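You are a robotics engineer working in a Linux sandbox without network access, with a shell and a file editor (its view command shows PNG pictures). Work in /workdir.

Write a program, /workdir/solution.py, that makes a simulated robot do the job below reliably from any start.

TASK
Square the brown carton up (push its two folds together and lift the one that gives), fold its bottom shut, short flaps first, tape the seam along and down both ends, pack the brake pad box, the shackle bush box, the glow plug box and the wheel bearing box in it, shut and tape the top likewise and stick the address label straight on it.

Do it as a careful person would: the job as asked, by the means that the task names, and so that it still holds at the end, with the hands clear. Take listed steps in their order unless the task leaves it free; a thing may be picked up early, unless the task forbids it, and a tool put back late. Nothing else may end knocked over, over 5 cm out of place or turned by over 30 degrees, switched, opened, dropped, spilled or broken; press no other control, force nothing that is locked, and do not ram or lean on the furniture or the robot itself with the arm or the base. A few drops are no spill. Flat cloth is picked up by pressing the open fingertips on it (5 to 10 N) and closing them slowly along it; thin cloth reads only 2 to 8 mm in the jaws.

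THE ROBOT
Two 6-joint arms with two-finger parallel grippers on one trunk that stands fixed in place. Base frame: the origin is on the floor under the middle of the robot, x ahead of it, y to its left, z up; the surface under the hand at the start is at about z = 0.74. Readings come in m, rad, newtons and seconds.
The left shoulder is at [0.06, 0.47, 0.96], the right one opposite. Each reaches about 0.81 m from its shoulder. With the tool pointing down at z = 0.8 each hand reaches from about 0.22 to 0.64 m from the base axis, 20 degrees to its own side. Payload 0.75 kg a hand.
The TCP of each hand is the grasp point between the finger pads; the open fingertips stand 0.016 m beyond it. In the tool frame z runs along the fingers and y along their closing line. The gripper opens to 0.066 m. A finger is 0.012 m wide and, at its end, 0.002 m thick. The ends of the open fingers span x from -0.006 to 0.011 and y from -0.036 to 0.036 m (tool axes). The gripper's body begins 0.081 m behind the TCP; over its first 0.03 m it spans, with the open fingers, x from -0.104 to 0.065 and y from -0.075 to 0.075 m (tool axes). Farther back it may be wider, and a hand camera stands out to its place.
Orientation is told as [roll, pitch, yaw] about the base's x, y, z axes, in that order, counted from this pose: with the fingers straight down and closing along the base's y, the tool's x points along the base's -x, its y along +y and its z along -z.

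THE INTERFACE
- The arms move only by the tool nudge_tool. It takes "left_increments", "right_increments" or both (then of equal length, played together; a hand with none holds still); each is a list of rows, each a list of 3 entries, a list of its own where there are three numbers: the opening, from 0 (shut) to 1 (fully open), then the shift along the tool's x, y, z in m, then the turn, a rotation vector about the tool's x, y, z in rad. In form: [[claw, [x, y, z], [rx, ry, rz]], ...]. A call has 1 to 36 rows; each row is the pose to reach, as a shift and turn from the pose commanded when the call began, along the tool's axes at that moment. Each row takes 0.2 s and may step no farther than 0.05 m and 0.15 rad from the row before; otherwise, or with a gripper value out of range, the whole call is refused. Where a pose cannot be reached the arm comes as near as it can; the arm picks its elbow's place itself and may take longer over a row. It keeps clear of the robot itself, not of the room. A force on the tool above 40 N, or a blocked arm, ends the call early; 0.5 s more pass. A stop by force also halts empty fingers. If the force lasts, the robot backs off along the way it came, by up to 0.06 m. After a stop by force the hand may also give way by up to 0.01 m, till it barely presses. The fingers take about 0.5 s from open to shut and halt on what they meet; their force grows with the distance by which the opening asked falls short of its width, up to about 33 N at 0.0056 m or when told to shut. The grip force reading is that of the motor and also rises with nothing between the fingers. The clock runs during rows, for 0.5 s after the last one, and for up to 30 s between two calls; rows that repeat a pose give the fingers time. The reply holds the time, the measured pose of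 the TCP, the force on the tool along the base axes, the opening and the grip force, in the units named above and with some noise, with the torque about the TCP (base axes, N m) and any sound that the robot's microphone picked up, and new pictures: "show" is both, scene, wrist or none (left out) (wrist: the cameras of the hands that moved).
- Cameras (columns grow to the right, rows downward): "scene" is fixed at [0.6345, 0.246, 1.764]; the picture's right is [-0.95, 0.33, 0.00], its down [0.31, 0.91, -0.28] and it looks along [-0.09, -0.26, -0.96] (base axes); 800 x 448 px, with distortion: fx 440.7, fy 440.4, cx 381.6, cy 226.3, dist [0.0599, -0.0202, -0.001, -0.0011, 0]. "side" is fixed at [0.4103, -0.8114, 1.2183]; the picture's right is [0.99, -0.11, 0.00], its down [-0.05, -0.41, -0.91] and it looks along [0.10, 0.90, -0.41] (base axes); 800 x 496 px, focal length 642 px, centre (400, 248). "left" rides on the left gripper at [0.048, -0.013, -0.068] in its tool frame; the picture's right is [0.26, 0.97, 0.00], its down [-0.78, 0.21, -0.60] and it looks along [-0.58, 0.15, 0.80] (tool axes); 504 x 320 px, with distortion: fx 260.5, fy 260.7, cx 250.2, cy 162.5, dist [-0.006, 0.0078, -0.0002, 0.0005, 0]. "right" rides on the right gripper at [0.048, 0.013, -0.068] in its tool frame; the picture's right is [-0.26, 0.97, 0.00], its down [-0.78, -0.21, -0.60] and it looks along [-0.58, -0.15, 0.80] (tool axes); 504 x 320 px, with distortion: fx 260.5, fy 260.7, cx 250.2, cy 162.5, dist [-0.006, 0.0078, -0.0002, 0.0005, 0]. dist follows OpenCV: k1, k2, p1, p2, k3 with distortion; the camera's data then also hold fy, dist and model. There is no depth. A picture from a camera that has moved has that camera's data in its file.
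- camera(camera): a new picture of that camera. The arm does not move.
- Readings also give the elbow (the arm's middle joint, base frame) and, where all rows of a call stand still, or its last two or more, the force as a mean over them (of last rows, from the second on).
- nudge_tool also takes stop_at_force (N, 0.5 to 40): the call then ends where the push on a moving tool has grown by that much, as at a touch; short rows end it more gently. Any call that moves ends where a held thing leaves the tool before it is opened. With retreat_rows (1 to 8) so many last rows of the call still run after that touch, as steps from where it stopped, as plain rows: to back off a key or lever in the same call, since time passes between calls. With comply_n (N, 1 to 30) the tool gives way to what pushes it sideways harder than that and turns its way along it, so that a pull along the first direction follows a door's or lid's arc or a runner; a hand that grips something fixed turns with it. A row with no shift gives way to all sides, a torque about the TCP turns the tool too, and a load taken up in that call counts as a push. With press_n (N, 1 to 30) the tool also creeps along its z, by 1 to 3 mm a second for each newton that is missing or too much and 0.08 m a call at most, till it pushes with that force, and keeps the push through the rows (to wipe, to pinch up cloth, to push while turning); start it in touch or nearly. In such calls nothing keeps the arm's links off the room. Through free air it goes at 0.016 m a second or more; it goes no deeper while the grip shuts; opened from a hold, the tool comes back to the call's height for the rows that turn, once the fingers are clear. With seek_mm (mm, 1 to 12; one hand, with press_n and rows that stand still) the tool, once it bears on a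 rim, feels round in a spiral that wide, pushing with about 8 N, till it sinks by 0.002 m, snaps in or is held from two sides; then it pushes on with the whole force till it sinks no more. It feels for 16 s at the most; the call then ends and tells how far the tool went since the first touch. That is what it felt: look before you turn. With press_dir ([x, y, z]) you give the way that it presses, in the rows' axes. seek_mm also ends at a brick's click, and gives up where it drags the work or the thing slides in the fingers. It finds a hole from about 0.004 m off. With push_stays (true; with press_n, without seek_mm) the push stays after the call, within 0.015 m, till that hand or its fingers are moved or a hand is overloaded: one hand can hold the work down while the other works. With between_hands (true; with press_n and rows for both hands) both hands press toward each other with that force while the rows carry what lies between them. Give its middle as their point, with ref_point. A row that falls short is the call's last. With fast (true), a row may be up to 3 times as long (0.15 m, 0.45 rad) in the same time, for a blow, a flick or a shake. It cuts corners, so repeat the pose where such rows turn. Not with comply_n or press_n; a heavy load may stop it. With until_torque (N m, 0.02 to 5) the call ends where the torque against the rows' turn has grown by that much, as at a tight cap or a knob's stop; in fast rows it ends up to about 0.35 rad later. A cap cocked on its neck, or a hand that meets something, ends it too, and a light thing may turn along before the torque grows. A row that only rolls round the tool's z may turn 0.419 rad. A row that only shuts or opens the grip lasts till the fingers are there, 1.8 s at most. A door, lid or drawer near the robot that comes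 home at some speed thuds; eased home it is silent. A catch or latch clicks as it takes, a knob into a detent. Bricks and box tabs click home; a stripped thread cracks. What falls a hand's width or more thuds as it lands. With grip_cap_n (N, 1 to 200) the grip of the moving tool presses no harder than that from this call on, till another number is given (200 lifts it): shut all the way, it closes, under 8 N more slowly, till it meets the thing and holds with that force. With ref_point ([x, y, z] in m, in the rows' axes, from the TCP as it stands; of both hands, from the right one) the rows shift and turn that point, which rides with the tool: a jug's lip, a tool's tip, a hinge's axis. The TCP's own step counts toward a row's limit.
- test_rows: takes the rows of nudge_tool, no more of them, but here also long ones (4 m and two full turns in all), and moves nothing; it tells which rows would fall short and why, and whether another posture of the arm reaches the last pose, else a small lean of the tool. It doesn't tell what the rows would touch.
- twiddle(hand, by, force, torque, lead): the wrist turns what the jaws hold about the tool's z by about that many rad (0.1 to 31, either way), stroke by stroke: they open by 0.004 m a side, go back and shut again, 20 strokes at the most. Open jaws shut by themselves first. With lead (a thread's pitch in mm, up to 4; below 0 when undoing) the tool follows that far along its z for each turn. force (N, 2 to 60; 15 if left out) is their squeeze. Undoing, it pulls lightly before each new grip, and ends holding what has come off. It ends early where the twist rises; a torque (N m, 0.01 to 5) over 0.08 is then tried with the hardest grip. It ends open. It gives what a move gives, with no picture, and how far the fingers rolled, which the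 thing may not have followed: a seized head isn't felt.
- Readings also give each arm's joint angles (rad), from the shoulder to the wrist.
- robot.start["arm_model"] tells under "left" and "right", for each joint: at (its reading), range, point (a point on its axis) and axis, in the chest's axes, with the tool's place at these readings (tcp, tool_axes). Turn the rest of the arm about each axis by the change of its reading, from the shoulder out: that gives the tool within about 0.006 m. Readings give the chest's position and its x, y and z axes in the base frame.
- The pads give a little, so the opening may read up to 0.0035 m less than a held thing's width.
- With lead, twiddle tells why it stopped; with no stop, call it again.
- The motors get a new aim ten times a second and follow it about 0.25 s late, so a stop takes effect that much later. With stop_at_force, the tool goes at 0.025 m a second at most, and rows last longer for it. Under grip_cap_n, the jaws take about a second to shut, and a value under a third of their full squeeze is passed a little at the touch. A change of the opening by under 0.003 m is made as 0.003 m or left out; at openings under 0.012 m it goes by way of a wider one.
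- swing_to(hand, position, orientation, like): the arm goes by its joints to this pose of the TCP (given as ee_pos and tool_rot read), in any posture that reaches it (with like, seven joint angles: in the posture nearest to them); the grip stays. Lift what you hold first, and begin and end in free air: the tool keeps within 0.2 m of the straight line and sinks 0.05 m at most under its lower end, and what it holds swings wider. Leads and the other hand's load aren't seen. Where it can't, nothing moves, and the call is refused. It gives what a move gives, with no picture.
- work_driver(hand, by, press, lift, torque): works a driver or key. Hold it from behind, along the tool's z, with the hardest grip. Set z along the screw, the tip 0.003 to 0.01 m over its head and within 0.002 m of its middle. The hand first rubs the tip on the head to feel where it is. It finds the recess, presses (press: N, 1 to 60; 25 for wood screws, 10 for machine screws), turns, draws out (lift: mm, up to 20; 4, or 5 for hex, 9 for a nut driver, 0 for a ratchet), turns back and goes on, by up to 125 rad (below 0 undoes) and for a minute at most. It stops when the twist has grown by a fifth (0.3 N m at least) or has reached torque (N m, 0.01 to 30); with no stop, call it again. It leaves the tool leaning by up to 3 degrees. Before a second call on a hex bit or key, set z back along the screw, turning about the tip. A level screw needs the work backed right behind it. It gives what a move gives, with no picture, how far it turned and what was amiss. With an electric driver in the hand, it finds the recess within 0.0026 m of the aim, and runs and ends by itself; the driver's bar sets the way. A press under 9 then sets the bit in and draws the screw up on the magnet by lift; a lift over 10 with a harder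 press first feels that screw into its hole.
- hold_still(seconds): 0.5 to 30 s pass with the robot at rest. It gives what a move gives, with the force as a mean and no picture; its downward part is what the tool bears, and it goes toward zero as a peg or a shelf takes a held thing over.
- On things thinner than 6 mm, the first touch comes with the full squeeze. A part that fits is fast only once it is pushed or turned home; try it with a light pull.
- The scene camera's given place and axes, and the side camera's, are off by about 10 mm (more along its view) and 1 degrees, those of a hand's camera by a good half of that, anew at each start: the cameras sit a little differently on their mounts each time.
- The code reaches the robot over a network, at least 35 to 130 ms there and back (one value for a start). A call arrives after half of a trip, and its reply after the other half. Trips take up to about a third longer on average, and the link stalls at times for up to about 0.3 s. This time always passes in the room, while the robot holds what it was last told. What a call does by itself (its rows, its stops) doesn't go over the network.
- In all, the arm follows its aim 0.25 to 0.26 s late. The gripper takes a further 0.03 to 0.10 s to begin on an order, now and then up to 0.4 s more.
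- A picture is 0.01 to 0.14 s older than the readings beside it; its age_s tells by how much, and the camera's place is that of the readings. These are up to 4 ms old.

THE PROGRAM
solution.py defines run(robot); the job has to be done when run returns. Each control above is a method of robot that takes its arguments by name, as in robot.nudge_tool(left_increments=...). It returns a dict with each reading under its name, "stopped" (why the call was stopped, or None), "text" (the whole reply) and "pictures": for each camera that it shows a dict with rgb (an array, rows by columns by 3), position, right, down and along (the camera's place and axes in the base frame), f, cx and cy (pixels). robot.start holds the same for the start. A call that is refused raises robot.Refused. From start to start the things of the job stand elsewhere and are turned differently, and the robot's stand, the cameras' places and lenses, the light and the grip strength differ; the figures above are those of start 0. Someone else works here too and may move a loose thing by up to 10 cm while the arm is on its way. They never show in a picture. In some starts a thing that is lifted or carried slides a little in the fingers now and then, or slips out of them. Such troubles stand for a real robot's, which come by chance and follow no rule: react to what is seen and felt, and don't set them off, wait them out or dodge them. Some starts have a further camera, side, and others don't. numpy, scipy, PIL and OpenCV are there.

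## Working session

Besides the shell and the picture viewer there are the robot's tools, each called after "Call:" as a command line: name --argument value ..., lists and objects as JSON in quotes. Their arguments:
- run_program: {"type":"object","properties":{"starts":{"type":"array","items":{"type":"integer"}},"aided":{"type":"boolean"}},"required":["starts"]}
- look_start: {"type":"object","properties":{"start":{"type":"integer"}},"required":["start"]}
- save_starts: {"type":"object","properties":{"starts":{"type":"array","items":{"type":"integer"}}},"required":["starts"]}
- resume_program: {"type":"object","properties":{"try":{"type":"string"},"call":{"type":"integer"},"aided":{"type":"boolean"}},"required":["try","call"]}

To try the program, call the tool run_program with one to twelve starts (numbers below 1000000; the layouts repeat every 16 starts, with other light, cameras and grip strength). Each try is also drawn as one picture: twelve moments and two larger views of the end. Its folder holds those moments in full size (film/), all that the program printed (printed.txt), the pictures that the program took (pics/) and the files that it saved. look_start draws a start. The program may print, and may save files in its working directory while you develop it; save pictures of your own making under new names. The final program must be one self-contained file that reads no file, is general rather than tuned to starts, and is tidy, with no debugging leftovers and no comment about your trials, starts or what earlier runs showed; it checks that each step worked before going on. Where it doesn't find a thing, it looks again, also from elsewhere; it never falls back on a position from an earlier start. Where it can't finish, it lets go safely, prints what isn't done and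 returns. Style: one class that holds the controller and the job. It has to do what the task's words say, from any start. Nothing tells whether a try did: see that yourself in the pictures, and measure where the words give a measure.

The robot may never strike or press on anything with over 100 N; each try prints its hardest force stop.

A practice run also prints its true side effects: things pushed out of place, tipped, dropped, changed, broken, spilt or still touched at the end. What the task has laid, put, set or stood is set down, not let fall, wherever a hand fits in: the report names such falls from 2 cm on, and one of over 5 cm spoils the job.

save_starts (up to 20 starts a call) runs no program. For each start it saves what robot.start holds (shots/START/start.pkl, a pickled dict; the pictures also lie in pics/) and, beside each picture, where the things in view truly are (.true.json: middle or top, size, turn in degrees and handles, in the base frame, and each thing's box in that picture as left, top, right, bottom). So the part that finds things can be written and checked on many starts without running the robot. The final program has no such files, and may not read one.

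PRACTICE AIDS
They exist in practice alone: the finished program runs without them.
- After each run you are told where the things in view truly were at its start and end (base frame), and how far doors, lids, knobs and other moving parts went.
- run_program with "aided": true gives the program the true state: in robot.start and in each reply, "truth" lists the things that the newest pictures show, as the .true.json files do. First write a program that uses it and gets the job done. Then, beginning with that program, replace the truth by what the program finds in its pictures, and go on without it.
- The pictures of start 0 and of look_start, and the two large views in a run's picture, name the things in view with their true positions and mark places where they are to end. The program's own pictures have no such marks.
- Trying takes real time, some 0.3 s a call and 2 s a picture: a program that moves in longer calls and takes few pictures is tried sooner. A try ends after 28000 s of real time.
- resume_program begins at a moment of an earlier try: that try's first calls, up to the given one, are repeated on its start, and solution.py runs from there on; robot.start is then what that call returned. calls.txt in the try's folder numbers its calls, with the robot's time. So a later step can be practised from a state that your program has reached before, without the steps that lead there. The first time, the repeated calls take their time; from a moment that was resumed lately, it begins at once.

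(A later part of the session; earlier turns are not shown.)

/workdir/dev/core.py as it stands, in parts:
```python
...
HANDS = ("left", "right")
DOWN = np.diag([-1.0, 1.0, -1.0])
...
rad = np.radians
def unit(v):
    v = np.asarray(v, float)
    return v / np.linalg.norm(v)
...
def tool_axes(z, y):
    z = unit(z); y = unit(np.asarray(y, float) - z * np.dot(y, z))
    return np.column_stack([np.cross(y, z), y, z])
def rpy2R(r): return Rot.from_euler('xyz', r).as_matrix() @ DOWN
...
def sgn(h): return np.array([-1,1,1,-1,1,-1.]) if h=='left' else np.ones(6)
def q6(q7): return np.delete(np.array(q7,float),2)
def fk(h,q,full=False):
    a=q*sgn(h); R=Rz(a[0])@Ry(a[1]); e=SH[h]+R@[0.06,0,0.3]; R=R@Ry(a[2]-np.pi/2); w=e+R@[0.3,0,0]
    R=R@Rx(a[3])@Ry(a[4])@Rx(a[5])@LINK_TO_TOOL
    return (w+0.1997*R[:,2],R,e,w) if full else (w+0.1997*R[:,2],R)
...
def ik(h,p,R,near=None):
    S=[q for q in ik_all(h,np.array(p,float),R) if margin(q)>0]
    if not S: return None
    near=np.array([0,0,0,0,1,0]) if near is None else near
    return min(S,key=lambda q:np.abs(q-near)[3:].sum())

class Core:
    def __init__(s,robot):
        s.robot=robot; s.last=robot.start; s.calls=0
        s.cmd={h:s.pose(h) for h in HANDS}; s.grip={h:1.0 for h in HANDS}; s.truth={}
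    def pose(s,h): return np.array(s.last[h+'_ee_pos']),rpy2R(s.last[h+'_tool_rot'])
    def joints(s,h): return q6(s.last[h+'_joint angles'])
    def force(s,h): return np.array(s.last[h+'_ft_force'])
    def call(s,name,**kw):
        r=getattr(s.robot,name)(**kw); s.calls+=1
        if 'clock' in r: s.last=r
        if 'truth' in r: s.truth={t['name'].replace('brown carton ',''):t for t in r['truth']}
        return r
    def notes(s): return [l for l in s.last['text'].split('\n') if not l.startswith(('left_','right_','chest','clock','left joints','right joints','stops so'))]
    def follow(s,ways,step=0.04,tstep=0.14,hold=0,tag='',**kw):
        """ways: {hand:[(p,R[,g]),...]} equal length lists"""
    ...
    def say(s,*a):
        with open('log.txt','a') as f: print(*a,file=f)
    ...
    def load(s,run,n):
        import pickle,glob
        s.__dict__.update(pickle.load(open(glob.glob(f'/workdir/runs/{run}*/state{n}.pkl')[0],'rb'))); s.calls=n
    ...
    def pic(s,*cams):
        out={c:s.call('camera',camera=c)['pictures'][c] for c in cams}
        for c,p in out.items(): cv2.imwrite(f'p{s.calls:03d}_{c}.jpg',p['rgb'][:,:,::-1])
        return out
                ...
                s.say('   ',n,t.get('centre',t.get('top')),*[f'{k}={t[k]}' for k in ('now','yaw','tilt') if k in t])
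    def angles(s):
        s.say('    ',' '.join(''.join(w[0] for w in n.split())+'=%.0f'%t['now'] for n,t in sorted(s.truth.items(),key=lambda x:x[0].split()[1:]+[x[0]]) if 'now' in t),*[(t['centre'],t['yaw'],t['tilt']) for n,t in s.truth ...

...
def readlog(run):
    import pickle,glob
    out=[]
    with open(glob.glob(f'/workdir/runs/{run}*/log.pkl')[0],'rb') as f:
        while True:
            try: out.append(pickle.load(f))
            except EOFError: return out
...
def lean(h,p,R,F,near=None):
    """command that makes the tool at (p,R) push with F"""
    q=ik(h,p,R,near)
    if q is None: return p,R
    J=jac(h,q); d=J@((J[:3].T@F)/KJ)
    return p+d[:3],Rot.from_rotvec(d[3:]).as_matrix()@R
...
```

View /workdir/start0/pics/000_scene.png

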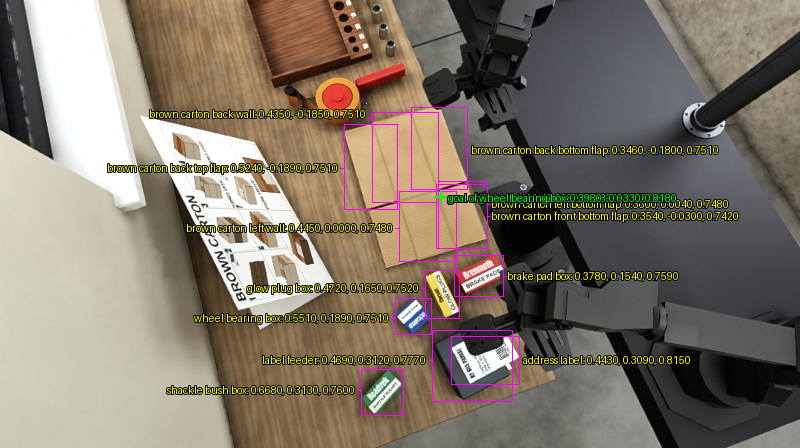

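View /workdir/start0/pics/000_side.png

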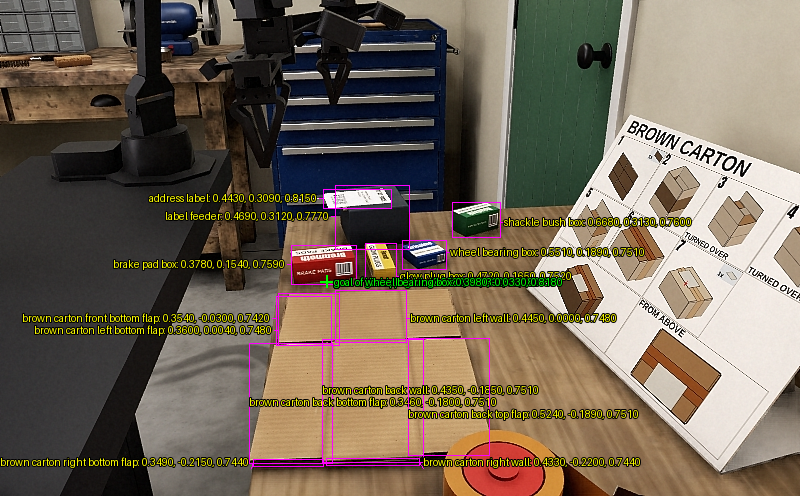

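```bash
cd /workdir; cat shots/0/pics/000_scene.true.json | python3 -c "
import json,sys
d=json.load(sys.stdin)
print(type(d), d.keys() if isinstance(d,dict) else len(d))
L=d if isinstance(d,list) else d.get('things',d)
for t in L: print(t)
"; ls shots/0/pics; cat runs/010_start0/log.txt | tail -30; cat runs/011_start0/log.txt
```

```text
<class 'dict'> dict_keys(['time_s', 'things'])
{'name': 'brown carton', 'centre': [0.443, -0.035, 0.742], 'size': [0.22, 0.101, 0.004], 'yaw': -93.0, 'tilt': 0, 'foot_top_z': [0.74, 0.743]}
{'name': 'brake pad box', 'centre': [0.378, 0.154, 0.759], 'size': [0.1, 0.052, 0.038], 'yaw': -174.0, 'tilt': 0, 'foot_top_z': [0.74, 0.778], 'box': [454, 255, 503, 296]}
{'name': 'brown carton inside', 'top': [0.398, -0.033, 0.818], 'size': [0.208, 0.138], 'yaw': -93.0}
{'name': 'shackle bush box', 'centre': [0.668, 0.313, 0.76], 'size': [0.08, 0.044, 0.04], 'yaw': -154.0, 'tilt': 0, 'foot_top_z': [0.74, 0.78], 'box': [361, 369, 403, 415]}
{'name': 'glow plug box', 'centre': [0.472, 0.165, 0.752], 'size': [0.1, 0.036, 0.024], 'yaw': -85.0, 'tilt': 0, 'foot_top_z': [0.74, 0.764], 'box': [425, 270, 459, 318]}
{'name': 'wheel bearing box', 'centre': [0.551, 0.189, 0.751], 'size': [0.056, 0.056, 0.022], 'yaw': 22.0, 'tilt': 0, 'foot_top_z': [0.74, 0.762], 'box': [395, 298, 431, 334]}
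{'name': 'address label', 'centre': [0.443, 0.309, 0.815], 'size': [0.076, 0.114, 0.0], 'yaw': -83.0, 'tilt': 0, 'foot_top_z': [0.814, 0.816], 'box': [451, 336, 519, 384]}
{'name': 'label feeder', 'centre': [0.469, 0.312, 0.777], 'size': [0.12, 0.118, 0.075], 'yaw': -83.0, 'tilt': 0, 'foot_top_z': [0.74, 0.815], 'box': [432, 330, 512, 401]}
{'name': 'brown carton back bottom flap', 'centre': [0.346, -0.18, 0.751], 'handles': [[0.315, -0.214, 0.751]], 'moves': 'turns', 'axis': [-0.05, -1.0, 0.0], 'pivot': [0.385, -0.182, 0.751], 'now': 0.0, 'shut_open': [90.0, 0.0], 'box': [411, 107, 467, 189]}
{'name': 'brown carton front bottom flap', 'centre': [0.354, -0.03, 0.742], 'handles': [[0.326, 0.007, 0.742]], 'moves': 'turns', 'axis': [0.05, 1.0, 0.0], 'pivot': [0.392, -0.032, 0.742], 'now': 0.0, 'shut_open': [90.0, 0.0], 'box': [438, 181, 487, 248]}
{'name': 'brown carton left bottom flap', 'centre': [0.36, 0.004, 0.748], 'handles': [[0.329, -0.018, 0.749]], 'moves': 'turns', 'axis': [-0.05, -1.0, 0.03], 'pivot': [0.398, 0.002, 0.748], 'now': 0.0, 'shut_open': [90.0, 0.0], 'box': [436, 184, 487, 248]}
{'name': 'brown carton right bottom flap', 'centre': [0.349, -0.215, 0.744], 'handles': [[0.32, -0.19, 0.744]], 'moves': 'turns', 'axis': [0.05, 1.0, -0.03], 'pivot': [0.387, -0.217, 0.744], 'now': -0.0, 'shut_open': [90.0, 0.0]}
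{'name': 'brown carton back wall', 'centre': [0.435, -0.185, 0.751], 'moves': 'turns', 'axis': [-1.0, 0.05, 0.0], 'pivot': [0.429, -0.295, 0.749], 'now': 178.0, 'shut_open': [90.0, 0.0], 'box': [372, 112, 438, 202]}
{'name': 'brown carton left wall', 'centre': [0.445, 0.0, 0.748], 'moves': 'turns', 'axis': [-1.0, 0.05, 0.0], 'pivot': [0.441, -0.075, 0.749], 'now': 2.0, 'shut_open': [90.0, 0.0], 'box': [399, 191, 456, 261]}
{'name': 'brown carton right wall', 'centre': [0.433, -0.22, 0.744], 'moves': 'turns', 'axis': [-1.0, 0.05, 0.0], 'pivot': [0.437, -0.145, 0.743], 'now': 2.0, 'shut_open': [90.0, 0.0]}
{'name': 'brown carton back top flap', 'centre': [0.524, -0.189, 0.751], 'handles': [[0.554, -0.191, 0.751]], 'moves': 'turns', 'axis': [0.05, 1.0, 0.0], 'pivot': [0.486, -0.187, 0.751], 'now': 0.0, 'shut_open': [90.0, 0.0], 'box': [344, 124, 397, 209]}
000_left.json
000_left.png
000_left.true.json
000_right.json
000_right.png
000_right.true.json
000_scene.json
000_scene.png
000_scene.true.json
000_side.json
000_side.png
000_side.true.json
     bbf=0 fbf=0 lbf=-0 rbf=-0 ftf=0 ltf=0 bw=178 lw=2 rw=2 ([0.464, 0.035, 0.742], -90.0, 0)
29 t40  l:[0.437, 0.055, 0.789] e[3, 4, 0] F[-4, 4, 2] o0.0659 r:[0.428, -0.183, 0.789] e[-6, -2, -9] F[0, 0, -4] o0.0659
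tips [np.float64(0.0131), np.float64(0.0168)]
     bbf=0 fbf=0 lbf=-0 rbf=-0 ftf=0 ltf=0 bw=178 lw=2 rw=2 ([0.465, 0.039, 0.742], -90.0, 0)
31 t41  l:[0.431, 0.048, 0.79] e[2, 5, -1] F[-3, 3, 2] o0.0659 r:[0.426, -0.177, 0.798] e[-5, -3, -9] F[0, -2, -4] o0.0659
tips [np.float64(0.0138), np.float64(0.0252)]
     bbf=0 fbf=0 lbf=-0 rbf=-0 ftf=0 ltf=0 bw=178 lw=2 rw=2 ([0.465, 0.039, 0.742], -90.0, 0)
33 t43  l:[0.463, 0.109, 0.779] e[-4, -11, 1] F[3, -7, 2] o0.0651 r:[0.446, -0.241, 0.779] e[-2, 3, -4] F[5, 2, -3] o0.0659
35 t45  l:[0.467, 0.141, 0.783] e[3, 1, 5] F[0, 1, 4] o0.0659 r:[0.467, -0.205, 0.785] e[-3, -1, 3] F[-5, -2, 2] o0.0659
{'left': np.float64(0.004949537953269415), 'right': np.float64(0.0027051352033968905)}
36 t47  l:[0.468, 0.14, 0.782] e[3, 1, 9] F[-4, 4, 10] o0.0659 r:[0.469, -0.204, 0.782] e[-1, 0, 2] F[-5, -2, 2] o0.0659
{'left': np.float64(0.0038581722515020375), 'right': np.float64(-0.001194864796603124)}
37 t48  l:[0.467, 0.14, 0.781] e[3, 0, 11] F[-5, 4, 13] o0.0659 r:[0.469, -0.204, 0.782] e[-1, 0, 1] F[-1, 0, 1] o0.0659
{'left': np.float64(0.002112148583945209), 'right': np.float64(-0.0004951373723913639)}
38 t50  l:[0.465, 0.141, 0.772] e[1, 1, 4] F[-5, 2, 5] o0.0659 r:[0.469, -0.204, 0.783] e[-1, -1, 2] F[-2, -1, 2] o0.0659
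{'left': np.float64(-0.006651101935666034), 'right': np.float64(0.0006587791114405321)}
39 t52  l:[0.459, 0.121, 0.776] e[2, 4, -1] F[-5, 4, 2] o0.0659 r:[0.463, -0.183, 0.785] e[-1, 0, 2] F[-4, -4, 2] o0.0659
tips [np.float64(0.0011), np.float64(0.0131)]
     bbf=0 lbf=-0 rbf=-0 btf=0 ltf=0 rtf=-0 bw=178 lw=2 rw=2 ([0.463, 0.036, 0.742], -88.0, 0)
40 t54  l:[0.45, 0.104, 0.78] e[3, 5, -1] F[-5, 3, 2] o0.0659 r:[0.452, -0.166, 0.786] e[-3, -2, -4] F[-3, -2, 0] o0.0659
tips [np.float64(0.0051), np.float64(0.0143)]
     bbf=0 lbf=-0 rbf=-0 btf=0 ltf=0 rtf=-0 bw=178 lw=2 rw=2 ([0.46, 0.019, 0.744], -86.0, 1)
41 t55  l:[0.44, 0.088, 0.783] e[2, 5, -2] F[-4, 3, 1] o0.0659 r:[0.443, -0.149, 0.791] e[-4, -2, -10] F[0, -1, -4] o0.0659
tips [np.float64(0.0071), np.float64(0.0188)]
     bbf=0 fbf=0 lbf=-0 rbf=-0 btf=0 ltf=0 bw=178 lw=2 rw=2 ([0.455, 0.003, 0.745], -83.0, 2)
43 t57  l:[0.436, 0.079, 0.786] e[2, 4, 0] F[-3, 3, 1] o0.0659 r:[0.439, -0.141, 0.8] e[-5, -3, -11] F[1, 1, -4] o0.0659
tips [np.float64(0.0106), np.float64(0.0275)]
     bbf=0 fbf=0 lbf=-0 rbf=0 btf=0 ltf=0 bw=178 lw=2 rw=2 ([0.455, -0.001, 0.742], -82.0, 0)
45 t59  l:[0.462, 0.146, 0.771] e[-2, -2, -7] F[6, -4, -3] o0.0659 r:[0.467, -0.21, 0.78] e[-4, 6, -3] F[5, 4, -1] o0.0659
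SAVED 46
23 t31  l:[0.463, 0.095, 0.775] e[26, 39, -9] F[-7, 20, 3] o0.0659 r:[0.434, -0.222, 0.793] e[14, -31, -13] F[4, -14, -3] o0.0659
     bbf=0 fbf=0 lbf=-0 rbf=-0 ltf=0 rtf=-0 bw=173 lw=7 rw=7 ([0.462, 0.012, 0.742], -93.0, 0)
25 t32  l:[0.464, 0.095, 0.774] e[15, 20, -5] F[2, 9, 1] o0.0659 r:[0.43, -0.219, 0.812] e[5, -19, -11] F[1, -8, -4] o0.0659
     bbf=0 fbf=0 lbf=0 rbf=-0 ltf=0 rtf=-0 bw=169 lw=11 rw=11 ([0.462, 0.011, 0.745], -94.0, 2)
27 t35  l:[0.471, 0.123, 0.766] e[14, 9, 2] F[7, 0, 4] o0.0000 r:[0.431, -0.221, 0.812] e[2, -15, -10] F[0, -6, -3] o0.0659
     bbf=0 fbf=0 lbf=-0 rbf=-0 ltf=0 rtf=-0 bw=178 lw=2 rw=2 ([0.465, 0.011, 0.751], -95.0, 5)
29 t38  l:[0.471, 0.126, 0.765] e[12, 9, 2] F[3, 3, 7] o0.0000 r:[0.439, -0.21, 0.858] e[9, -30, -13] F[-1, -13, -2] o0.0659
     bbf=0 fbf=0 lbf=-0 rbf=-0 ltf=0 rtf=-0 bw=178 lw=2 rw=2 ([0.467, 0.016, 0.765], -93.0, 12)
SAVED 30
31 t40  l:[0.481, 0.109, 0.77] e[22, 28, 9] F[-8, 18, 16] o0.0000 r:[0.436, -0.206, 0.891] e[5, -22, -13] F[-1, -10, -1] o0.0659
     bbf=0 fbf=0 lbf=0 rbf=-0 ltf=0 rtf=-0 bw=178 lw=2 rw=2 ([0.47, 0.013, 0.775], -95.0, 18)
33 t42  l:[0.516, 0.075, 0.771] e[0, 0, 0] F[-2, 2, 1] o0.0000 r:[0.456, -0.24, 0.924] e[0, 0, 0] F[-1, -1, 0] o0.0659 stopped in row 11 (left hand): the arm was blocked (hand on something outside); the commanded pose is now the 
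     bbf=0 fbf=-0 lbf=0 rbf=-0 ftf=0 ltf=0 bw=178 lw=2 rw=2 ([0.501, -0.029, 0.742], -98.0, 0)
SAVED 34
35 t44  r:[0.455, -0.266, 0.941] e[1, 4, -3] F[5, 1, -2] o0.0659
     fbf=-0 lbf=0 rbf=-0 ftf=0 ltf=0 bw=178 lw=2 rw=2 ([0.501, -0.029, 0.742], -98.0, 0)
37 t47  r:[0.45, -0.307, 0.968] e[-1, 2, -6] F[0, 0, -4] o0.0659
     fbf=-0 lbf=0 rbf=-0 ftf=0 ltf=0 lw=2 rw=2 ([0.501, -0.029, 0.742], -98.0, 0)
     fbf=-0 lbf=0 rbf=-0 ftf=0 ltf=0 lw=2 rw=2 ([0.501, -0.029, 0.742], -98.0, 0)
SAVED 40
```

```bash
cd /workdir; cat > dev/top.py <<'E'
import pickle,numpy as np,cv2,json,sys
def proj(c,P):
    d=P-np.array(c['position']); x=d@np.array(c['right']); y=d@np.array(c['down']); z=d@np.array(c['along'])
    x=x/z;y=y/z; k=c.get('dist')
    if k is not None:
        r2=x*x+y*y; f=1+k[0]*r2+k[1]*r2**2+k[4]*r2**3
        x,y=x*f+2*k[2]*x*y+k[3]*(r2+2*x*x), y*f+k[2]*(r2+2*y*y)+2*k[3]*x*y
    return np.stack([c['f']*x+c['cx'],c.get('fy',c['f'])*y+c['cy']],-1)
def top(c,z=0.745,x0=0.15,x1=0.8,y0=-0.6,y1=0.45,res=0.0025):
    xs=np.arange(x1,x0,-res); ys=np.arange(y1,y0,-res)
    P=np.stack([*np.meshgrid(xs,ys,indexing='ij'),np.full((len(xs),len(ys)),z)],-1)
    uv=proj(c,P).astype(np.float32)
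    return cv2.remap(c['rgb'][:,:,::-1],uv[...,0],uv[...,1],cv2.INTER_LINEAR)
if __name__=='__main__':
    ims=[]
    for s in range(16):
        d=pickle.load(open(f'/workdir/shots/{s}/start.pkl','rb'))
        im=top(d['pictures']['scene']); cv2.putText(im,str(s),(5,20),0,0.7,(0,255,255),2); ims.append(im)
    cv2.imwrite('/workdir/v/m.png',np.vstack([np.hstack(ims[i*4:i*4+4]) for i in range(4)]))
E
python3 dev/top.py
```

```text
(no output)
```

View /workdir/v/m.png

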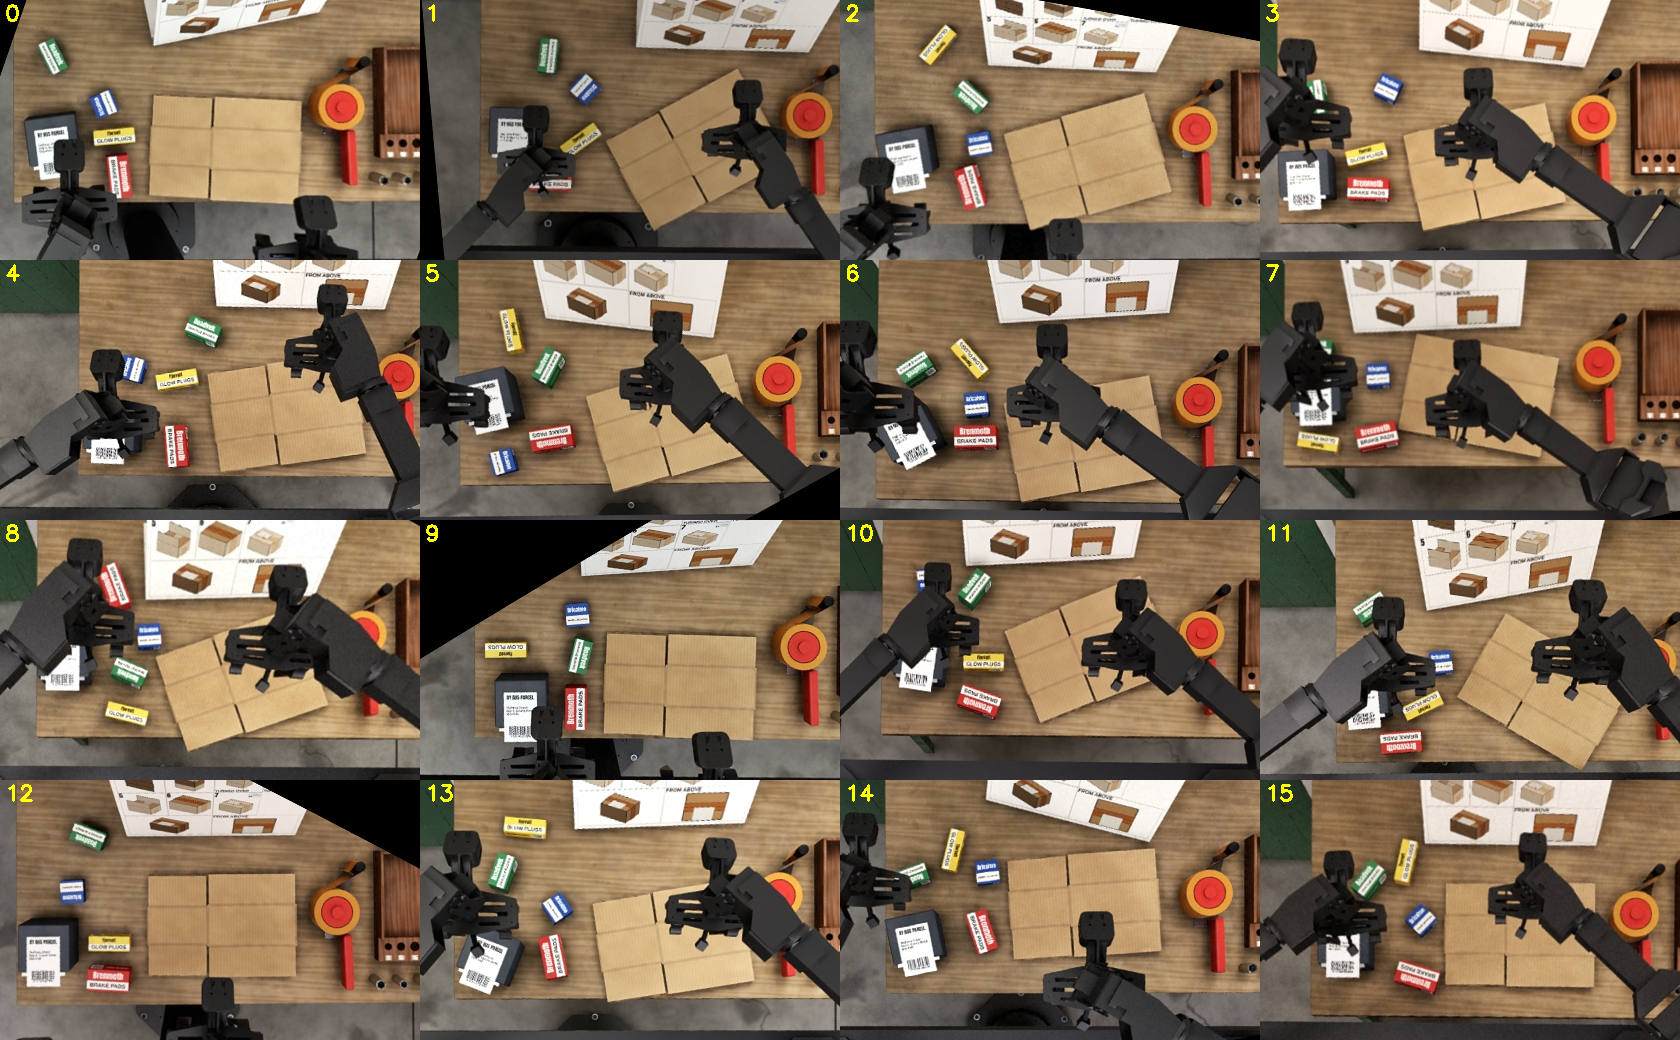

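```bash
cd /workdir; cat > /tmp/a.py <<'E'
import sys; sys.path.insert(0,'/workdir/dev')
from core import *
import glob,os
np.set_printoptions(precision=1,suppress=True,linewidth=150)
for run in ['004','005','006','007','008','009','010','012_start12','012_start14']:
    if not glob.glob(f'/workdir/runs/{run}*/log.pkl'): continue
    L=readlog(run); print(run,len(L))
    for h in HANDS:
        prev=None; E=[];D=[]
        for n,tag,cmd,r in L:
            q=q6(r[h+'_joint angles']); qc=ik(h,*cmd[h],near=q)
            if qc is None: continue
            pm=np.array(r[h+'_ee_pos']); qm=ik(h,pm,rpy2R(r[h+'_tool_rot']),near=q)
            if prev is not None and np.linalg.norm(pm-cmd[h][0])<0.016 and pm[2]>0.785: E.append((qc-qm)*sgn(h)*1000); D.append((qm-prev)*sgn(h)*1000)
            prev=qm
        if not E: continue
        E=np.array(E);D=np.array(D)
        o=''
        for i in range(6):
            a=E[D[:,i]>8,i]; b=E[D[:,i]<-8,i]
            f=lambda v: '%5.1f±%.1f(%d)'%(np.median(v),np.std(v),len(v)) if len(v) else '   -   '
            o+=f' | {f(a)} {f(b)}'
        print(h[0],o)
E
python3 /tmp/a.py
```

```text
005 10
006 9
r  |  -2.7±0.9(4)    -    |  10.1±0.0(1)    -    |    -    -14.7±7.0(4) |    -     -2.1±2.1(2) |    -       -    |   9.4±4.9(5)    -   
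007 22
r  |   5.4±0.0(1)    -    |    -     -9.1±0.0(1) |    -       -    |    -     -9.7±0.0(1) |   1.4±0.0(1)    -    |  16.2±0.0(1)    -   
008 12
l  |    -       -    |    -       -    |    -       -    |    -       -    |    -       -    |    -       -   
r  |    -       -    |  -5.0±0.0(1) -24.5±0.0(1) |    -       -    |    -       -    |  -5.7±0.0(1)    -    |   2.4±0.0(1)  -6.2±0.0(1)
009 9
010 34
l  |    -     -5.6±1.7(5) |    -       -    |    -     -1.3±1.6(3) |    -    -18.1±2.9(2) |    -       -    |    -       -   
r  |   2.3±1.7(8)    -    |  12.3±0.0(1) -15.5±1.4(4) |    -     -9.4±3.4(4) | -12.5±0.0(1) -17.6±0.4(2) |   0.4±3.0(7)    -    |  10.1±4.6(7)    -   
012_start12 5
012_start14 5
```

```bash
cd /workdir; cat > solution.py <<'E'
import sys; sys.path.insert(0,'/workdir/dev')
from core import *
import pickle
def run(robot):
    b=Core(robot); out=[]
    def rec(tag):
        out.append((tag,{h:(ik(h,*b.cmd[h],near=b.joints(h)),ik(h,*b.pose(h),near=b.joints(h)),b.force(h),b.joints(h)) for h in HANDS}))
    for P in ({'left':[0.42,0.12,0.88],'right':[0.42,-0.25,0.88]},{'left':[0.35,0.3,0.98],'right':[0.5,-0.1,0.95]}):
        b.follow({h:[(P[h],DOWN)] for h in HANDS}); q0={h:ik(h,*b.cmd[h]) for h in HANDS}
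        def to(d,tag,**kw):
            b.follow({h:[fk(h,q0[h]+d*sgn(h))] for h in HANDS},**kw); rec(tag)
        s=np.array([1,1,-1,1,1,1.])
        for a in (0.05,-0.05,0.05,-0.05): to(a*s,'big')
        for a in np.arange(-0.044,0.03,0.006): to(a*s,'stair')
        b.call('hold_still',seconds=3); rec('hold')
        for a in (0.05,-0.05): to(a*s,'slow',step=0.004,tstep=0.02)
        for sg in (1,-1):
            to(sg*0.05*s,'big')
            b.follow({h:[fk(h,q0[h]+a*s*sgn(h)) for a in [-sg*0.03*(-1)**(k//2)*(1-(k//2)/6) for k in range(14)]] for h in HANDS}); rec('dither')
    pickle.dump(out,open('fr.pkl','wb'))
E
cat > /tmp/a.py <<'E'
import sys; sys.path.insert(0,'/workdir/dev')
from core import *
import glob,pickle
np.set_printoptions(precision=1,suppress=True,linewidth=170,floatmode='fixed',sign=' ')
for f in sys.argv[1:]:
  for tag,d in pickle.load(open(f+'/fr.pkl','rb')):
    print('%-6s'%tag,*[' '.join('%6.1f'%x for x in (d[h][0]-d[h][1])*sgn(h)*1000)+' F'+' '.join('%3.0f'%x for x in d[h][2])+' |' for h in HANDS])
E
```

```text
(no output)
```

Call:
run_program --starts '[0]' --aided true

```text
start 0: the program ran to its end; ended at 70 s after 50 calls; force stops 0; side effects: none; picture: runs/013_start0/film.png
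truly, at the start (base frame, m): brown carton middle [0.443, -0.035, 0.742], turned -93.0 degrees; brake pad box middle [0.378, 0.154, 0.759], turned -174.0 degrees; brown carton inside top [0.398, -0.033, 0.818], turned -93.0 degrees; shackle bush box middle [0.668, 0.313, 0.76], turned -154.0 degrees; glow plug box middle [0.472, 0.165, 0.752], turned -85.0 degrees; wheel bearing box middle [0.551, 0.189, 0.751], turned 22.0 degrees; address label middle [0.443, 0.309, 0.815], turned -83.0 degrees; label feeder middle [0.469, 0.312, 0.777], turned -83.0 degrees; brown carton back bottom flap middle [0.346, -0.18, 0.751], turned to 0.0 degrees (shut 90.0, open 0.0); brown carton front bottom flap middle [0.354, -0.03, 0.742], turned to 0.0 degrees (shut 90.0, open 0.0); brown carton left bottom flap middle [0.36, 0.004, 0.748], turned to 0.0 degrees (shut 90.0, open 0.0); brown carton right bottom flap middle [0.349, -0.215, 0.744], turned to -0.0 degrees (shut 90.0, open 0.0); brown carton back wall middle [0.435, -0.185, 0.751], turned to 178.0 degrees (shut 90.0, open 0.0); brown carton left wall middle [0.445, 0.0, 0.748], turned to 2.0 degrees (shut 90.0, open 0.0); brown carton right wall middle [0.433, -0.22, 0.744], turned to 2.0 degrees (shut 90.0, open 0.0); brown carton back top flap middle [0.524, -0.189, 0.751], turned to 0.0 degrees (shut 90.0, open 0.0)
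truly, at the end (base frame, m): brown carton middle [0.443, -0.035, 0.742], turned -93.0 degrees; brake pad box middle [0.378, 0.154, 0.759], turned -174.0 degrees; brown carton inside top [0.398, -0.033, 0.818], turned -93.0 degrees; shackle bush box middle [0.668, 0.313, 0.76], turned -154.0 degrees; glow plug box middle [0.472, 0.165, 0.752], turned -85.0 degrees; wheel bearing box middle [0.551, 0.189, 0.751], turned 22.0 degrees; address label middle [0.443, 0.309, 0.815], turned -83.0 degrees; brown carton front top flap middle [0.532, -0.04, 0.742], turned to 0.0 degrees (shut 90.0, open 0.0); brown carton back top flap middle [0.524, -0.189, 0.751], turned to 0.0 degrees (shut 90.0, open 0.0); brown carton left top flap middle [0.53, -0.004, 0.748], turned to 0.0 degrees (shut 90.0, open 0.0); brown carton back wall middle [0.435, -0.185, 0.751], turned to 178.0 degrees (shut 90.0, open 0.0); brown carton left wall middle [0.445, 0.0, 0.748], turned to 2.0 degrees (shut 90.0, open 0.0); brown carton right top flap middle [0.518, -0.224, 0.744], turned to -0.0 degrees (shut 90.0, open 0.0); label feeder middle [0.469, 0.312, 0.777], turned -83.0 degrees; brown carton right wall middle [0.433, -0.22, 0.744], turned to 2.0 degrees (shut 90.0, open 0.0); brown carton front bottom flap middle [0.354, -0.03, 0.742], turned to 0.0 degrees (shut 90.0, open 0.0)
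truly, parts that move: brown carton back bottom flap turns from 90 (shut) to 0 (open) degrees: 0 at the start, 0 to 0 on the way, 0 at the end; brown carton front bottom flap turns from 90 (shut) to 0 (open) degrees: 0 at the start, 0 to 0 on the way, 0 at the end; brown carton left bottom flap turns from 90 (shut) to 0 (open) degrees: 0 at the start, 0 to 0 on the way, 0 at the end; brown carton right bottom flap turns from 90 (shut) to 0 (open) degrees: -0 at the start, -0 to -0 on the way, -0 at the end; brown carton back wall turns from 90 (shut) to 0 (open) degrees: 178 at the start, 178 to 178 on the way, 178 at the end; brown carton left wall turns from 90 (shut) to 0 (open) degrees: 2 at the start, 2 to 2 on the way, 2 at the end; brown carton right wall turns from 90 (shut) to 0 (open) degrees: 2 at the start, 2 to 2 on the way, 2 at the end; brown carton back top flap turns from 90 (shut) to 0 (open) degrees: 0 at the start, 0 to 0 on the way, 0 at the end
```

```bash
cd /workdir; python3 /tmp/a.py $(ls -d runs/* | tail -1)
```

```text
big      -4.9    2.1   -8.8   -0.6    5.6    1.0 F -6   5   0 |   -3.0   12.2  -12.1   -2.3    2.0    4.4 F -5  -3   0 |
big       0.2  -19.8    0.4  -12.0    0.5   -3.0 F  6  -6  -2 |   -1.5  -14.1   -0.2  -16.1    4.1   -1.8 F  4   3  -2 |
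big      -2.6    7.9  -10.3    4.3    5.0    1.8 F -5   5  -1 |    1.1    9.9    1.3   -7.2   -7.3    7.0 F -5  -3  -0 |
big       1.5  -37.0   38.7  -12.2  -23.4   -1.8 F  6  -5  -1 |   -7.6  -10.5    8.4  -14.1   -9.0   -6.5 F  5   4  -2 |
stair     3.8  -27.9   21.5   -4.7   -7.8    4.7 F  5  -5  -1 |   -1.7   -2.0   -0.9   -6.0   -1.0    0.2 F  1   1  -1 |
stair     5.5  -21.2   14.2   -5.3   -5.0   10.6 F  2  -3  -1 |    3.8    3.1   -6.4  -12.3    4.4    7.0 F -1  -1  -1 |
stair     4.4  -15.8    8.3   -5.1   -0.3   11.4 F  0  -2  -0 |    2.0    9.5  -11.7   -9.9    5.3    9.1 F -3  -3  -0 |
stair     1.1  -10.2    4.9   -0.9   -1.9    2.8 F -4   3  -0 |    2.2   13.4  -15.7   -8.4    7.9    9.7 F -5  -3  -0 |
stair     5.5   -3.5    2.1   -6.1   -2.1    9.9 F -3   3  -1 |   -0.4   15.9  -18.5   -5.9   10.1    4.7 F -5  -4   0 |
stair     4.6   -3.1    8.0   -5.9  -11.1   12.1 F -5   6  -0 |    2.1   11.1  -14.2   -8.2    5.8    6.3 F -5  -3   1 |
stair     1.9   -0.2    5.4    0.2   -5.4    9.3 F -4   4   1 |    2.5   13.0  -14.0   -6.0    5.9    8.6 F -5  -3  -0 |
stair     2.9    0.9    0.1    1.0   -3.0    6.0 F -6   4   0 |    4.9   14.6  -14.2   -8.5    5.6   11.0 F -5  -3   0 |
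stair     4.2   -1.2    3.7   -5.7   -4.8   10.2 F -6   6   2 |    5.4    9.5   -6.0   -6.7   -5.5   12.4 F -5  -3   0 |
stair     1.2    3.5   -0.3   -2.1   -1.4    5.0 F -6   4  -1 |    3.4    8.3   -7.0   -3.2   -0.6    6.6 F -5  -4   0 |
stair     2.2    2.4    0.4   -2.5   -9.0    5.8 F -5   5   0 |    5.6    7.0   -7.1   -8.2   -1.1    9.8 F -4  -3   0 |
stair     4.6    5.3   -4.5   -4.8   -2.8    8.8 F -6   5  -0 |    6.9   11.6  -10.3   -7.2    0.3   15.2 F -5  -4   0 |
stair     4.1    1.9   -1.3   -4.4   -4.0   10.8 F -6   5   0 |    3.2    8.9  -11.9   -6.2    6.5    7.0 F -6  -3  -0 |
hold      4.1    1.6   -0.2   -5.8   -3.4   11.3 F -5   3   0 |    2.4    4.9   -6.2   -6.8    4.0    5.4 F -3  -2   0 |
slow      6.7    4.4   -4.2   -3.1    0.0    6.2 F -5   5   1 |    6.8   12.6  -12.5   -4.7    3.2   12.2 F -5  -4   0 |
slow     -4.2  -23.0   11.0   -9.0   -9.6   -4.0 F  5  -5  -2 |   -2.0  -11.4    5.3  -19.4   -4.7    0.7 F  6   4  -2 |
big      -5.5    6.0   -2.8    0.0   -1.8    5.9 F -4   5   1 |    2.8   12.8  -13.3   -4.1    1.1   11.9 F -4  -3  -0 |
dither   -1.5  -14.9   -1.0   -7.8   -3.9   -1.0 F -2   2  -2 |   -5.5   -1.6   -1.2   -5.9    0.1    2.2 F  2   1  -0 |
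big      -1.8  -25.1   10.0  -10.5   -5.2   -5.3 F  6  -6  -1 |   -2.4   -7.6   -1.1  -13.7   -3.7   -2.8 F  5   3  -2 |
dither   -0.5  -14.7    4.2   -6.9   -2.8   -0.3 F  0   0  -1 |   -1.1    1.9   -7.9   -5.3    4.2   -0.6 F -2  -2   0 |Traceback (most recent call last):
  File "/tmp/a.py", line 7, in <module>
    print('%-6s'%tag,*[' '.join('%6.1f'%x for x in (d[h][0]-d[h][1])*sgn(h)*1000)+' F'+' '.join('%3.0f'%x for x in d[h][2])+' |' for h in HANDS])
                                                    ~~~~~~~^~~~~~~~
TypeError: unsupported operand type(s) for -: 'NoneType' and 'float'
```

```bash
cd /workdir; cat > solution.py <<'E'
import sys; sys.path.insert(0,'/workdir/dev')
from core import *
def run(robot):
    b=Core(robot); b.follow({'left':[([0.35,0.3,0.95],DOWN,0)],'right':[([0.35,-0.4,0.95],DOWN,0)]})
    T=np.array([0,0,0.016])
    def tip(h): p,R=b.pose(h); return (p+R@T)
    for mode,tl,gl in (('v',25,0),('u',35,0),('u',35,0.08),('v',20,0),('v',32,0)):
        b.pic('scene')
        t=b.truth['left wall']; v=-np.array(t['axis']); v[2]=0; v=unit(v); u=np.cross(Z,v)
        LF=np.array(t['pivot'])+0.15*u; LF[2]=0.74; RF=LF-0.37*u
        zl=-Z*np.cos(rad(tl))-u*np.sin(rad(tl))
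        RL=tool_axes(zl,u if mode=='u' else v); RR=tool_axes(-Z*np.cos(rad(5))+u*np.sin(rad(5)),u)
        def do(*ps,step=0.01,pic=False):
            w={'left':[],'right':[]}
            for l,r,F,dn in ps:
                d=unit(l-r); w['left'].append((*lean('left',l-RL@T,RL,-F*d-dn*Z),gl)); w['right'].append((*lean('right',r-RR@T,RR,F*d),0))
            b.follow(w,step=step,hold=2,tag=f'{mode}{tl}')
            if pic: b.pic('side'); b.angles()
        do((LF+0.018*u+0.1*Z,RF-0.012*u+0.1*Z,0,0),(LF+0.018*u+0.01*Z,RF-0.012*u+0.01*Z,0,0),step=0.04)
        do((LF+0.018*u-0.004*Z,RF-0.012*u-0.003*Z,0,3))
        hl=tip('left')[2]-0.74; hr=tip('right')[2]-0.74
        do((LF+0.003*u+(hl-0.002)*Z,RF-0.005*u+(hr-0.002)*Z,6,3))
        l0=tip('left'); r0=tip('right'); b.say(np.round(l0-LF,4),np.round(r0-RF,4))
        def arc(th,F): return (l0-0.001*Z,r0+0.15*(u*(1-np.cos(rad(th)))+Z*(np.sin(rad(th))-0.035)),F,2)
        do(arc(2,12),arc(12,12),pic=True)
        if b.truth['left wall']['now']<4: do(arc(12,19),pic=True)
        do(arc(2,8),arc(2,0),(l0+0.01*u+0.002*Z,r0-0.01*u+0.002*Z,0,0))
        do((l0+0.01*u+0.1*Z,r0-0.01*u+0.1*Z,0,0),step=0.04)
        b.follow({'left':[([0.35,0.3,0.95],DOWN,0)],'right':[([0.35,-0.4,0.95],DOWN,0)]})
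E
```

```text
(no output)
```

Call:
run_program --starts '[12]' --aided true

```text
start 12: the program crashed; ended at 3 s after 2 calls; force stops 0; side effects: none; picture: runs/014_start12/film.png
truly, at the start (base frame, m): brown carton middle [0.455, -0.025, 0.742], turned -90.0 degrees; brake pad box middle [0.33, 0.177, 0.759], turned -94.0 degrees; brown carton inside top [0.41, -0.025, 0.818], turned -90.0 degrees; shackle bush box middle [0.678, 0.224, 0.76], turned 68.0 degrees; glow plug box middle [0.415, 0.177, 0.752], turned -91.0 degrees; wheel bearing box middle [0.542, 0.268, 0.751], turned 94.0 degrees; address label middle [0.39, 0.317, 0.815], turned -90.0 degrees; brown carton front bottom flap middle [0.366, -0.025, 0.742], turned to 0.0 degrees (shut 90.0, open 0.0); brown carton left bottom flap middle [0.37, 0.01, 0.748], turned to 0.0 degrees (shut 90.0, open 0.0); brown carton back bottom flap middle [0.366, -0.175, 0.751], turned to 0.0 degrees (shut 90.0, open 0.0); brown carton left wall middle [0.455, 0.01, 0.748], turned to 2.0 degrees (shut 90.0, open 0.0); brown carton back wall middle [0.455, -0.175, 0.751], turned to 178.0 degrees (shut 90.0, open 0.0); brown carton right bottom flap middle [0.37, -0.21, 0.744], turned to -0.0 degrees (shut 90.0, open 0.0); brown carton right wall middle [0.455, -0.21, 0.744], turned to 2.0 degrees (shut 90.0, open 0.0); brown carton left top flap middle [0.54, 0.01, 0.748], turned to 0.0 degrees (shut 90.0, open 0.0); brown carton front top flap middle [0.544, -0.025, 0.742], turned to 0.0 degrees (shut 90.0, open 0.0)
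truly, at the end (base frame, m): brown carton middle [0.455, -0.025, 0.742], turned -90.0 degrees; brake pad box middle [0.33, 0.177, 0.759], turned -94.0 degrees; brown carton inside top [0.41, -0.025, 0.818], turned -90.0 degrees; shackle bush box middle [0.678, 0.224, 0.76], turned 68.0 degrees; glow plug box middle [0.415, 0.177, 0.752], turned -91.0 degrees; wheel bearing box middle [0.542, 0.268, 0.751], turned 94.0 degrees; address label middle [0.39, 0.317, 0.815], turned -90.0 degrees; label feeder middle [0.416, 0.317, 0.777], turned -90.0 degrees; seventeen millimetre socket middle [0.317, -0.479, 0.76], turned -90.0 degrees; red tape gun middle [0.459, -0.381, 0.769], turned 2.0 degrees; fifteen millimetre socket middle [0.317, -0.535, 0.76], turned -90.0 degrees; nineteen millimetre socket middle [0.317, -0.591, 0.761], turned -90.0 degrees; brown carton right bottom flap middle [0.37, -0.21, 0.744], turned to -0.0 degrees (shut 90.0, open 0.0); brown carton right wall middle [0.455, -0.21, 0.744], turned to 2.0 degrees (shut 90.0, open 0.0); brown carton back bottom flap middle [0.366, -0.175, 0.751], turned to 0.0 degrees (shut 90.0, open 0.0); brown carton back wall middle [0.455, -0.175, 0.751], turned to 178.0 degrees (shut 90.0, open 0.0)
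truly, parts that move: brown carton front bottom flap turns from 90 (shut) to 0 (open) degrees: 0 at the start, 0 to 0 on the way, 0 at the end; brown carton left bottom flap turns from 90 (shut) to 0 (open) degrees: 0 at the start, 0 to 0 on the way, 0 at the end; brown carton back bottom flap turns from 90 (shut) to 0 (open) degrees: 0 at the start, 0 to 0 on the way, 0 at the end; brown carton left wall turns from 90 (shut) to 0 (open) degrees: 2 at the start, 2 to 2 on the way, 2 at the end; brown carton back wall turns from 90 (shut) to 0 (open) degrees: 178 at the start, 178 to 178 on the way, 178 at the end; brown carton right bottom flap turns from 90 (shut) to 0 (open) degrees: -0 at the start, -0 to -0 on the way, -0 at the end; brown carton right wall turns from 90 (shut) to 0 (open) degrees: 2 at the start, 2 to 2 on the way, 2 at the end; brown carton left top flap turns from 90 (shut) to 0 (open) degrees: 0 at the start, 0 to 0 on the way, 0 at the end
Traceback (most recent call last):
  File "solution.py", line 9, in run
    t=b.truth['left wall']; v=-np.array(t['axis']); v[2]=0; v=unit(v); u=np.cross(Z,v)
      ~~~~~~~^^^^^^^^^^^^^
KeyError: 'left wall'
```

```bash
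cd /workdir; cat $(ls -d runs/* | tail -1)/log.txt | cut -c1-170; ls $(ls -d runs/* | tail -1)
```

```text
1 t2  l:[0.35, 0.296, 0.954] e[0, -4, 4] F[1, -2, 2] o0.0000 r:[0.347, -0.397, 0.947] e[-3, 3, -3] F[4, 1, 0] o0.0000
calls.txt
film
film.png
log.pkl
log.txt
p002_scene.jpg
pics
printed.txt
solution.py
```

```bash
cd /workdir; python3 - <<'E'
s=open('dev/core.py').read()
s=s.replace("""        if 'truth' in r: s.truth={t['name'].replace('brown carton ',''):t for t in r['truth']}
""","""        if 'truth' in r and r.get('pictures'):
            s.truth={t['name'].replace('brown carton ',''):t for t in r['truth']}; s.known.update(s.truth)
""")
s=s.replace("s.grip={h:1.0 for h in HANDS}; s.truth={}","s.grip={h:1.0 for h in HANDS}; s.truth={t['name'].replace('brown carton ',''):t for t in robot.start.get('truth',[])}; s.known=dict(s.truth)")
s=s.replace("    def angles(s):","""    def theta(s):
        for n in ('left wall','right wall'):
            if n in s.truth: return s.truth[n]['now']
        if 'back wall' in s.truth: return 180-s.truth['back wall']['now']
        return -1
    def flat(s):
        t=s.known['brown carton']; a=rad(t['yaw']); u=-np.array([np.cos(a),np.sin(a),0]); c=np.array(t['centre']); c[2]=0.74
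        return c+0.11*u,u,np.cross(u,Z)
    def angles(s):""")
open('dev/core.py','w').write(s)
s=open('solution.py').read()
s=s.replace("""        t=b.truth['left wall']; v=-np.array(t['axis']); v[2]=0; v=unit(v); u=np.cross(Z,v)
        LF=np.array(t['pivot'])+0.15*u; LF[2]=0.74; RF=LF-0.37*u
""","""        LF,u,v=b.flat(); RF=LF-0.37*u
""").replace("b.truth['left wall']['now']","b.theta()").replace("u if mode=='u' else v","u if mode=='u' else -v")
open('solution.py','w').write(s)
E
python3 - <<'E'
import sys; sys.path.insert(0,'/workdir/dev')
from core import *
u=Y;v=X
for y in (u,v,-v):
    R=tool_axes(-Z*np.cos(rad(25))-u*np.sin(rad(25)),y); print(R[:,0].round(2), ik('left',np.array([0.455,0.1,0.755]),R))
E
```

```text
[-1.  0.  0.] [0.62602615 0.79536021 1.46634626 0.56463896 0.69450546 0.22043496]
[ 0.    0.91 -0.42] [ 0.62602615  0.79536021  1.46634626  0.56463896  0.69450546 -1.35036136]
[ 0.   -0.91  0.42] [0.62602615 0.79536021 1.46634626 0.56463896 0.69450546 1.79123129]
```

```bash
cd /workdir; sed -i "s/u if mode=='u' else -v/u if mode=='u' else v/" solution.py
```

```text
(no output)
```

Call:
run_program --starts '[12]' --aided true

```text
start 12: the program ran to its end; ended at 95 s after 56 calls; force stops 0; side effects: none; picture: runs/015_start12/film.png
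truly, at the start (base frame, m): brown carton middle [0.455, -0.025, 0.742], turned -90.0 degrees; brake pad box middle [0.33, 0.177, 0.759], turned -94.0 degrees; brown carton inside top [0.41, -0.025, 0.818], turned -90.0 degrees; shackle bush box middle [0.678, 0.224, 0.76], turned 68.0 degrees; glow plug box middle [0.415, 0.177, 0.752], turned -91.0 degrees; wheel bearing box middle [0.542, 0.268, 0.751], turned 94.0 degrees; address label middle [0.39, 0.317, 0.815], turned -90.0 degrees; brown carton front bottom flap middle [0.366, -0.025, 0.742], turned to 0.0 degrees (shut 90.0, open 0.0); brown carton left bottom flap middle [0.37, 0.01, 0.748], turned to 0.0 degrees (shut 90.0, open 0.0); brown carton back bottom flap middle [0.366, -0.175, 0.751], turned to 0.0 degrees (shut 90.0, open 0.0); brown carton left wall middle [0.455, 0.01, 0.748], turned to 2.0 degrees (shut 90.0, open 0.0); brown carton back wall middle [0.455, -0.175, 0.751], turned to 178.0 degrees (shut 90.0, open 0.0); brown carton right bottom flap middle [0.37, -0.21, 0.744], turned to -0.0 degrees (shut 90.0, open 0.0); brown carton right wall middle [0.455, -0.21, 0.744], turned to 2.0 degrees (shut 90.0, open 0.0); brown carton left top flap middle [0.54, 0.01, 0.748], turned to 0.0 degrees (shut 90.0, open 0.0); brown carton front top flap middle [0.544, -0.025, 0.742], turned to 0.0 degrees (shut 90.0, open 0.0)
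truly, at the end (base frame, m): brown carton middle [0.466, 0.01, 0.742], turned -97.0 degrees; brake pad box middle [0.329, 0.182, 0.759], turned -92.0 degrees; brown carton inside top [0.421, 0.015, 0.818], turned -97.0 degrees; shackle bush box middle [0.678, 0.224, 0.76], turned 68.0 degrees; glow plug box middle [0.415, 0.177, 0.752], turned -91.0 degrees; wheel bearing box middle [0.542, 0.268, 0.751], turned 94.0 degrees; address label middle [0.39, 0.317, 0.815], turned -90.0 degrees; label feeder middle [0.416, 0.317, 0.777], turned -90.0 degrees; seventeen millimetre socket middle [0.317, -0.479, 0.76], turned -90.0 degrees; red tape gun middle [0.459, -0.383, 0.769], turned 1.0 degrees; fifteen millimetre socket middle [0.317, -0.535, 0.76], turned -90.0 degrees; nineteen millimetre socket middle [0.317, -0.591, 0.761], turned -90.0 degrees; brown carton right bottom flap middle [0.358, -0.163, 0.745], turned to 0.3 degrees (shut 90.0, open 0.0); brown carton left bottom flap middle [0.386, 0.055, 0.748], turned to 0.3 degrees (shut 90.0, open 0.0); brown carton right wall middle [0.442, -0.174, 0.744], turned to 2.0 degrees (shut 90.0, open 0.0); thirteen millimetre socket middle [0.317, -0.647, 0.759], turned -90.0 degrees
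truly, parts that move: brown carton front bottom flap turns from 90 (shut) to 0 (open) degrees: 0 at the start, 0 to 0 on the way, 0 at the end; brown carton left bottom flap turns from 90 (shut) to 0 (open) degrees: 0 at the start, 0 to 0.3 on the way, 0.3 at the end; brown carton back bottom flap turns from 90 (shut) to 0 (open) degrees: 0 at the start, 0 to 0.1 on the way, 0.1 at the end; brown carton left wall turns from 90 (shut) to 0 (open) degrees: 2 at the start, 2 to 9.7 on the way, 2 at the end; brown carton back wall turns from 90 (shut) to 0 (open) degrees: 178 at the start, 170.3 to 178 on the way, 178 at the end; brown carton right bottom flap turns from 90 (shut) to 0 (open) degrees: -0 at the start, -0 to 0.3 on the way, 0.3 at the end; brown carton right wall turns from 90 (shut) to 0 (open) degrees: 2 at the start, 2 to 9.7 on the way, 2 at the end; brown carton left top flap turns from 90 (shut) to 0 (open) degrees: 0 at the start, 0 to 0.1 on the way, -0 at the end
```

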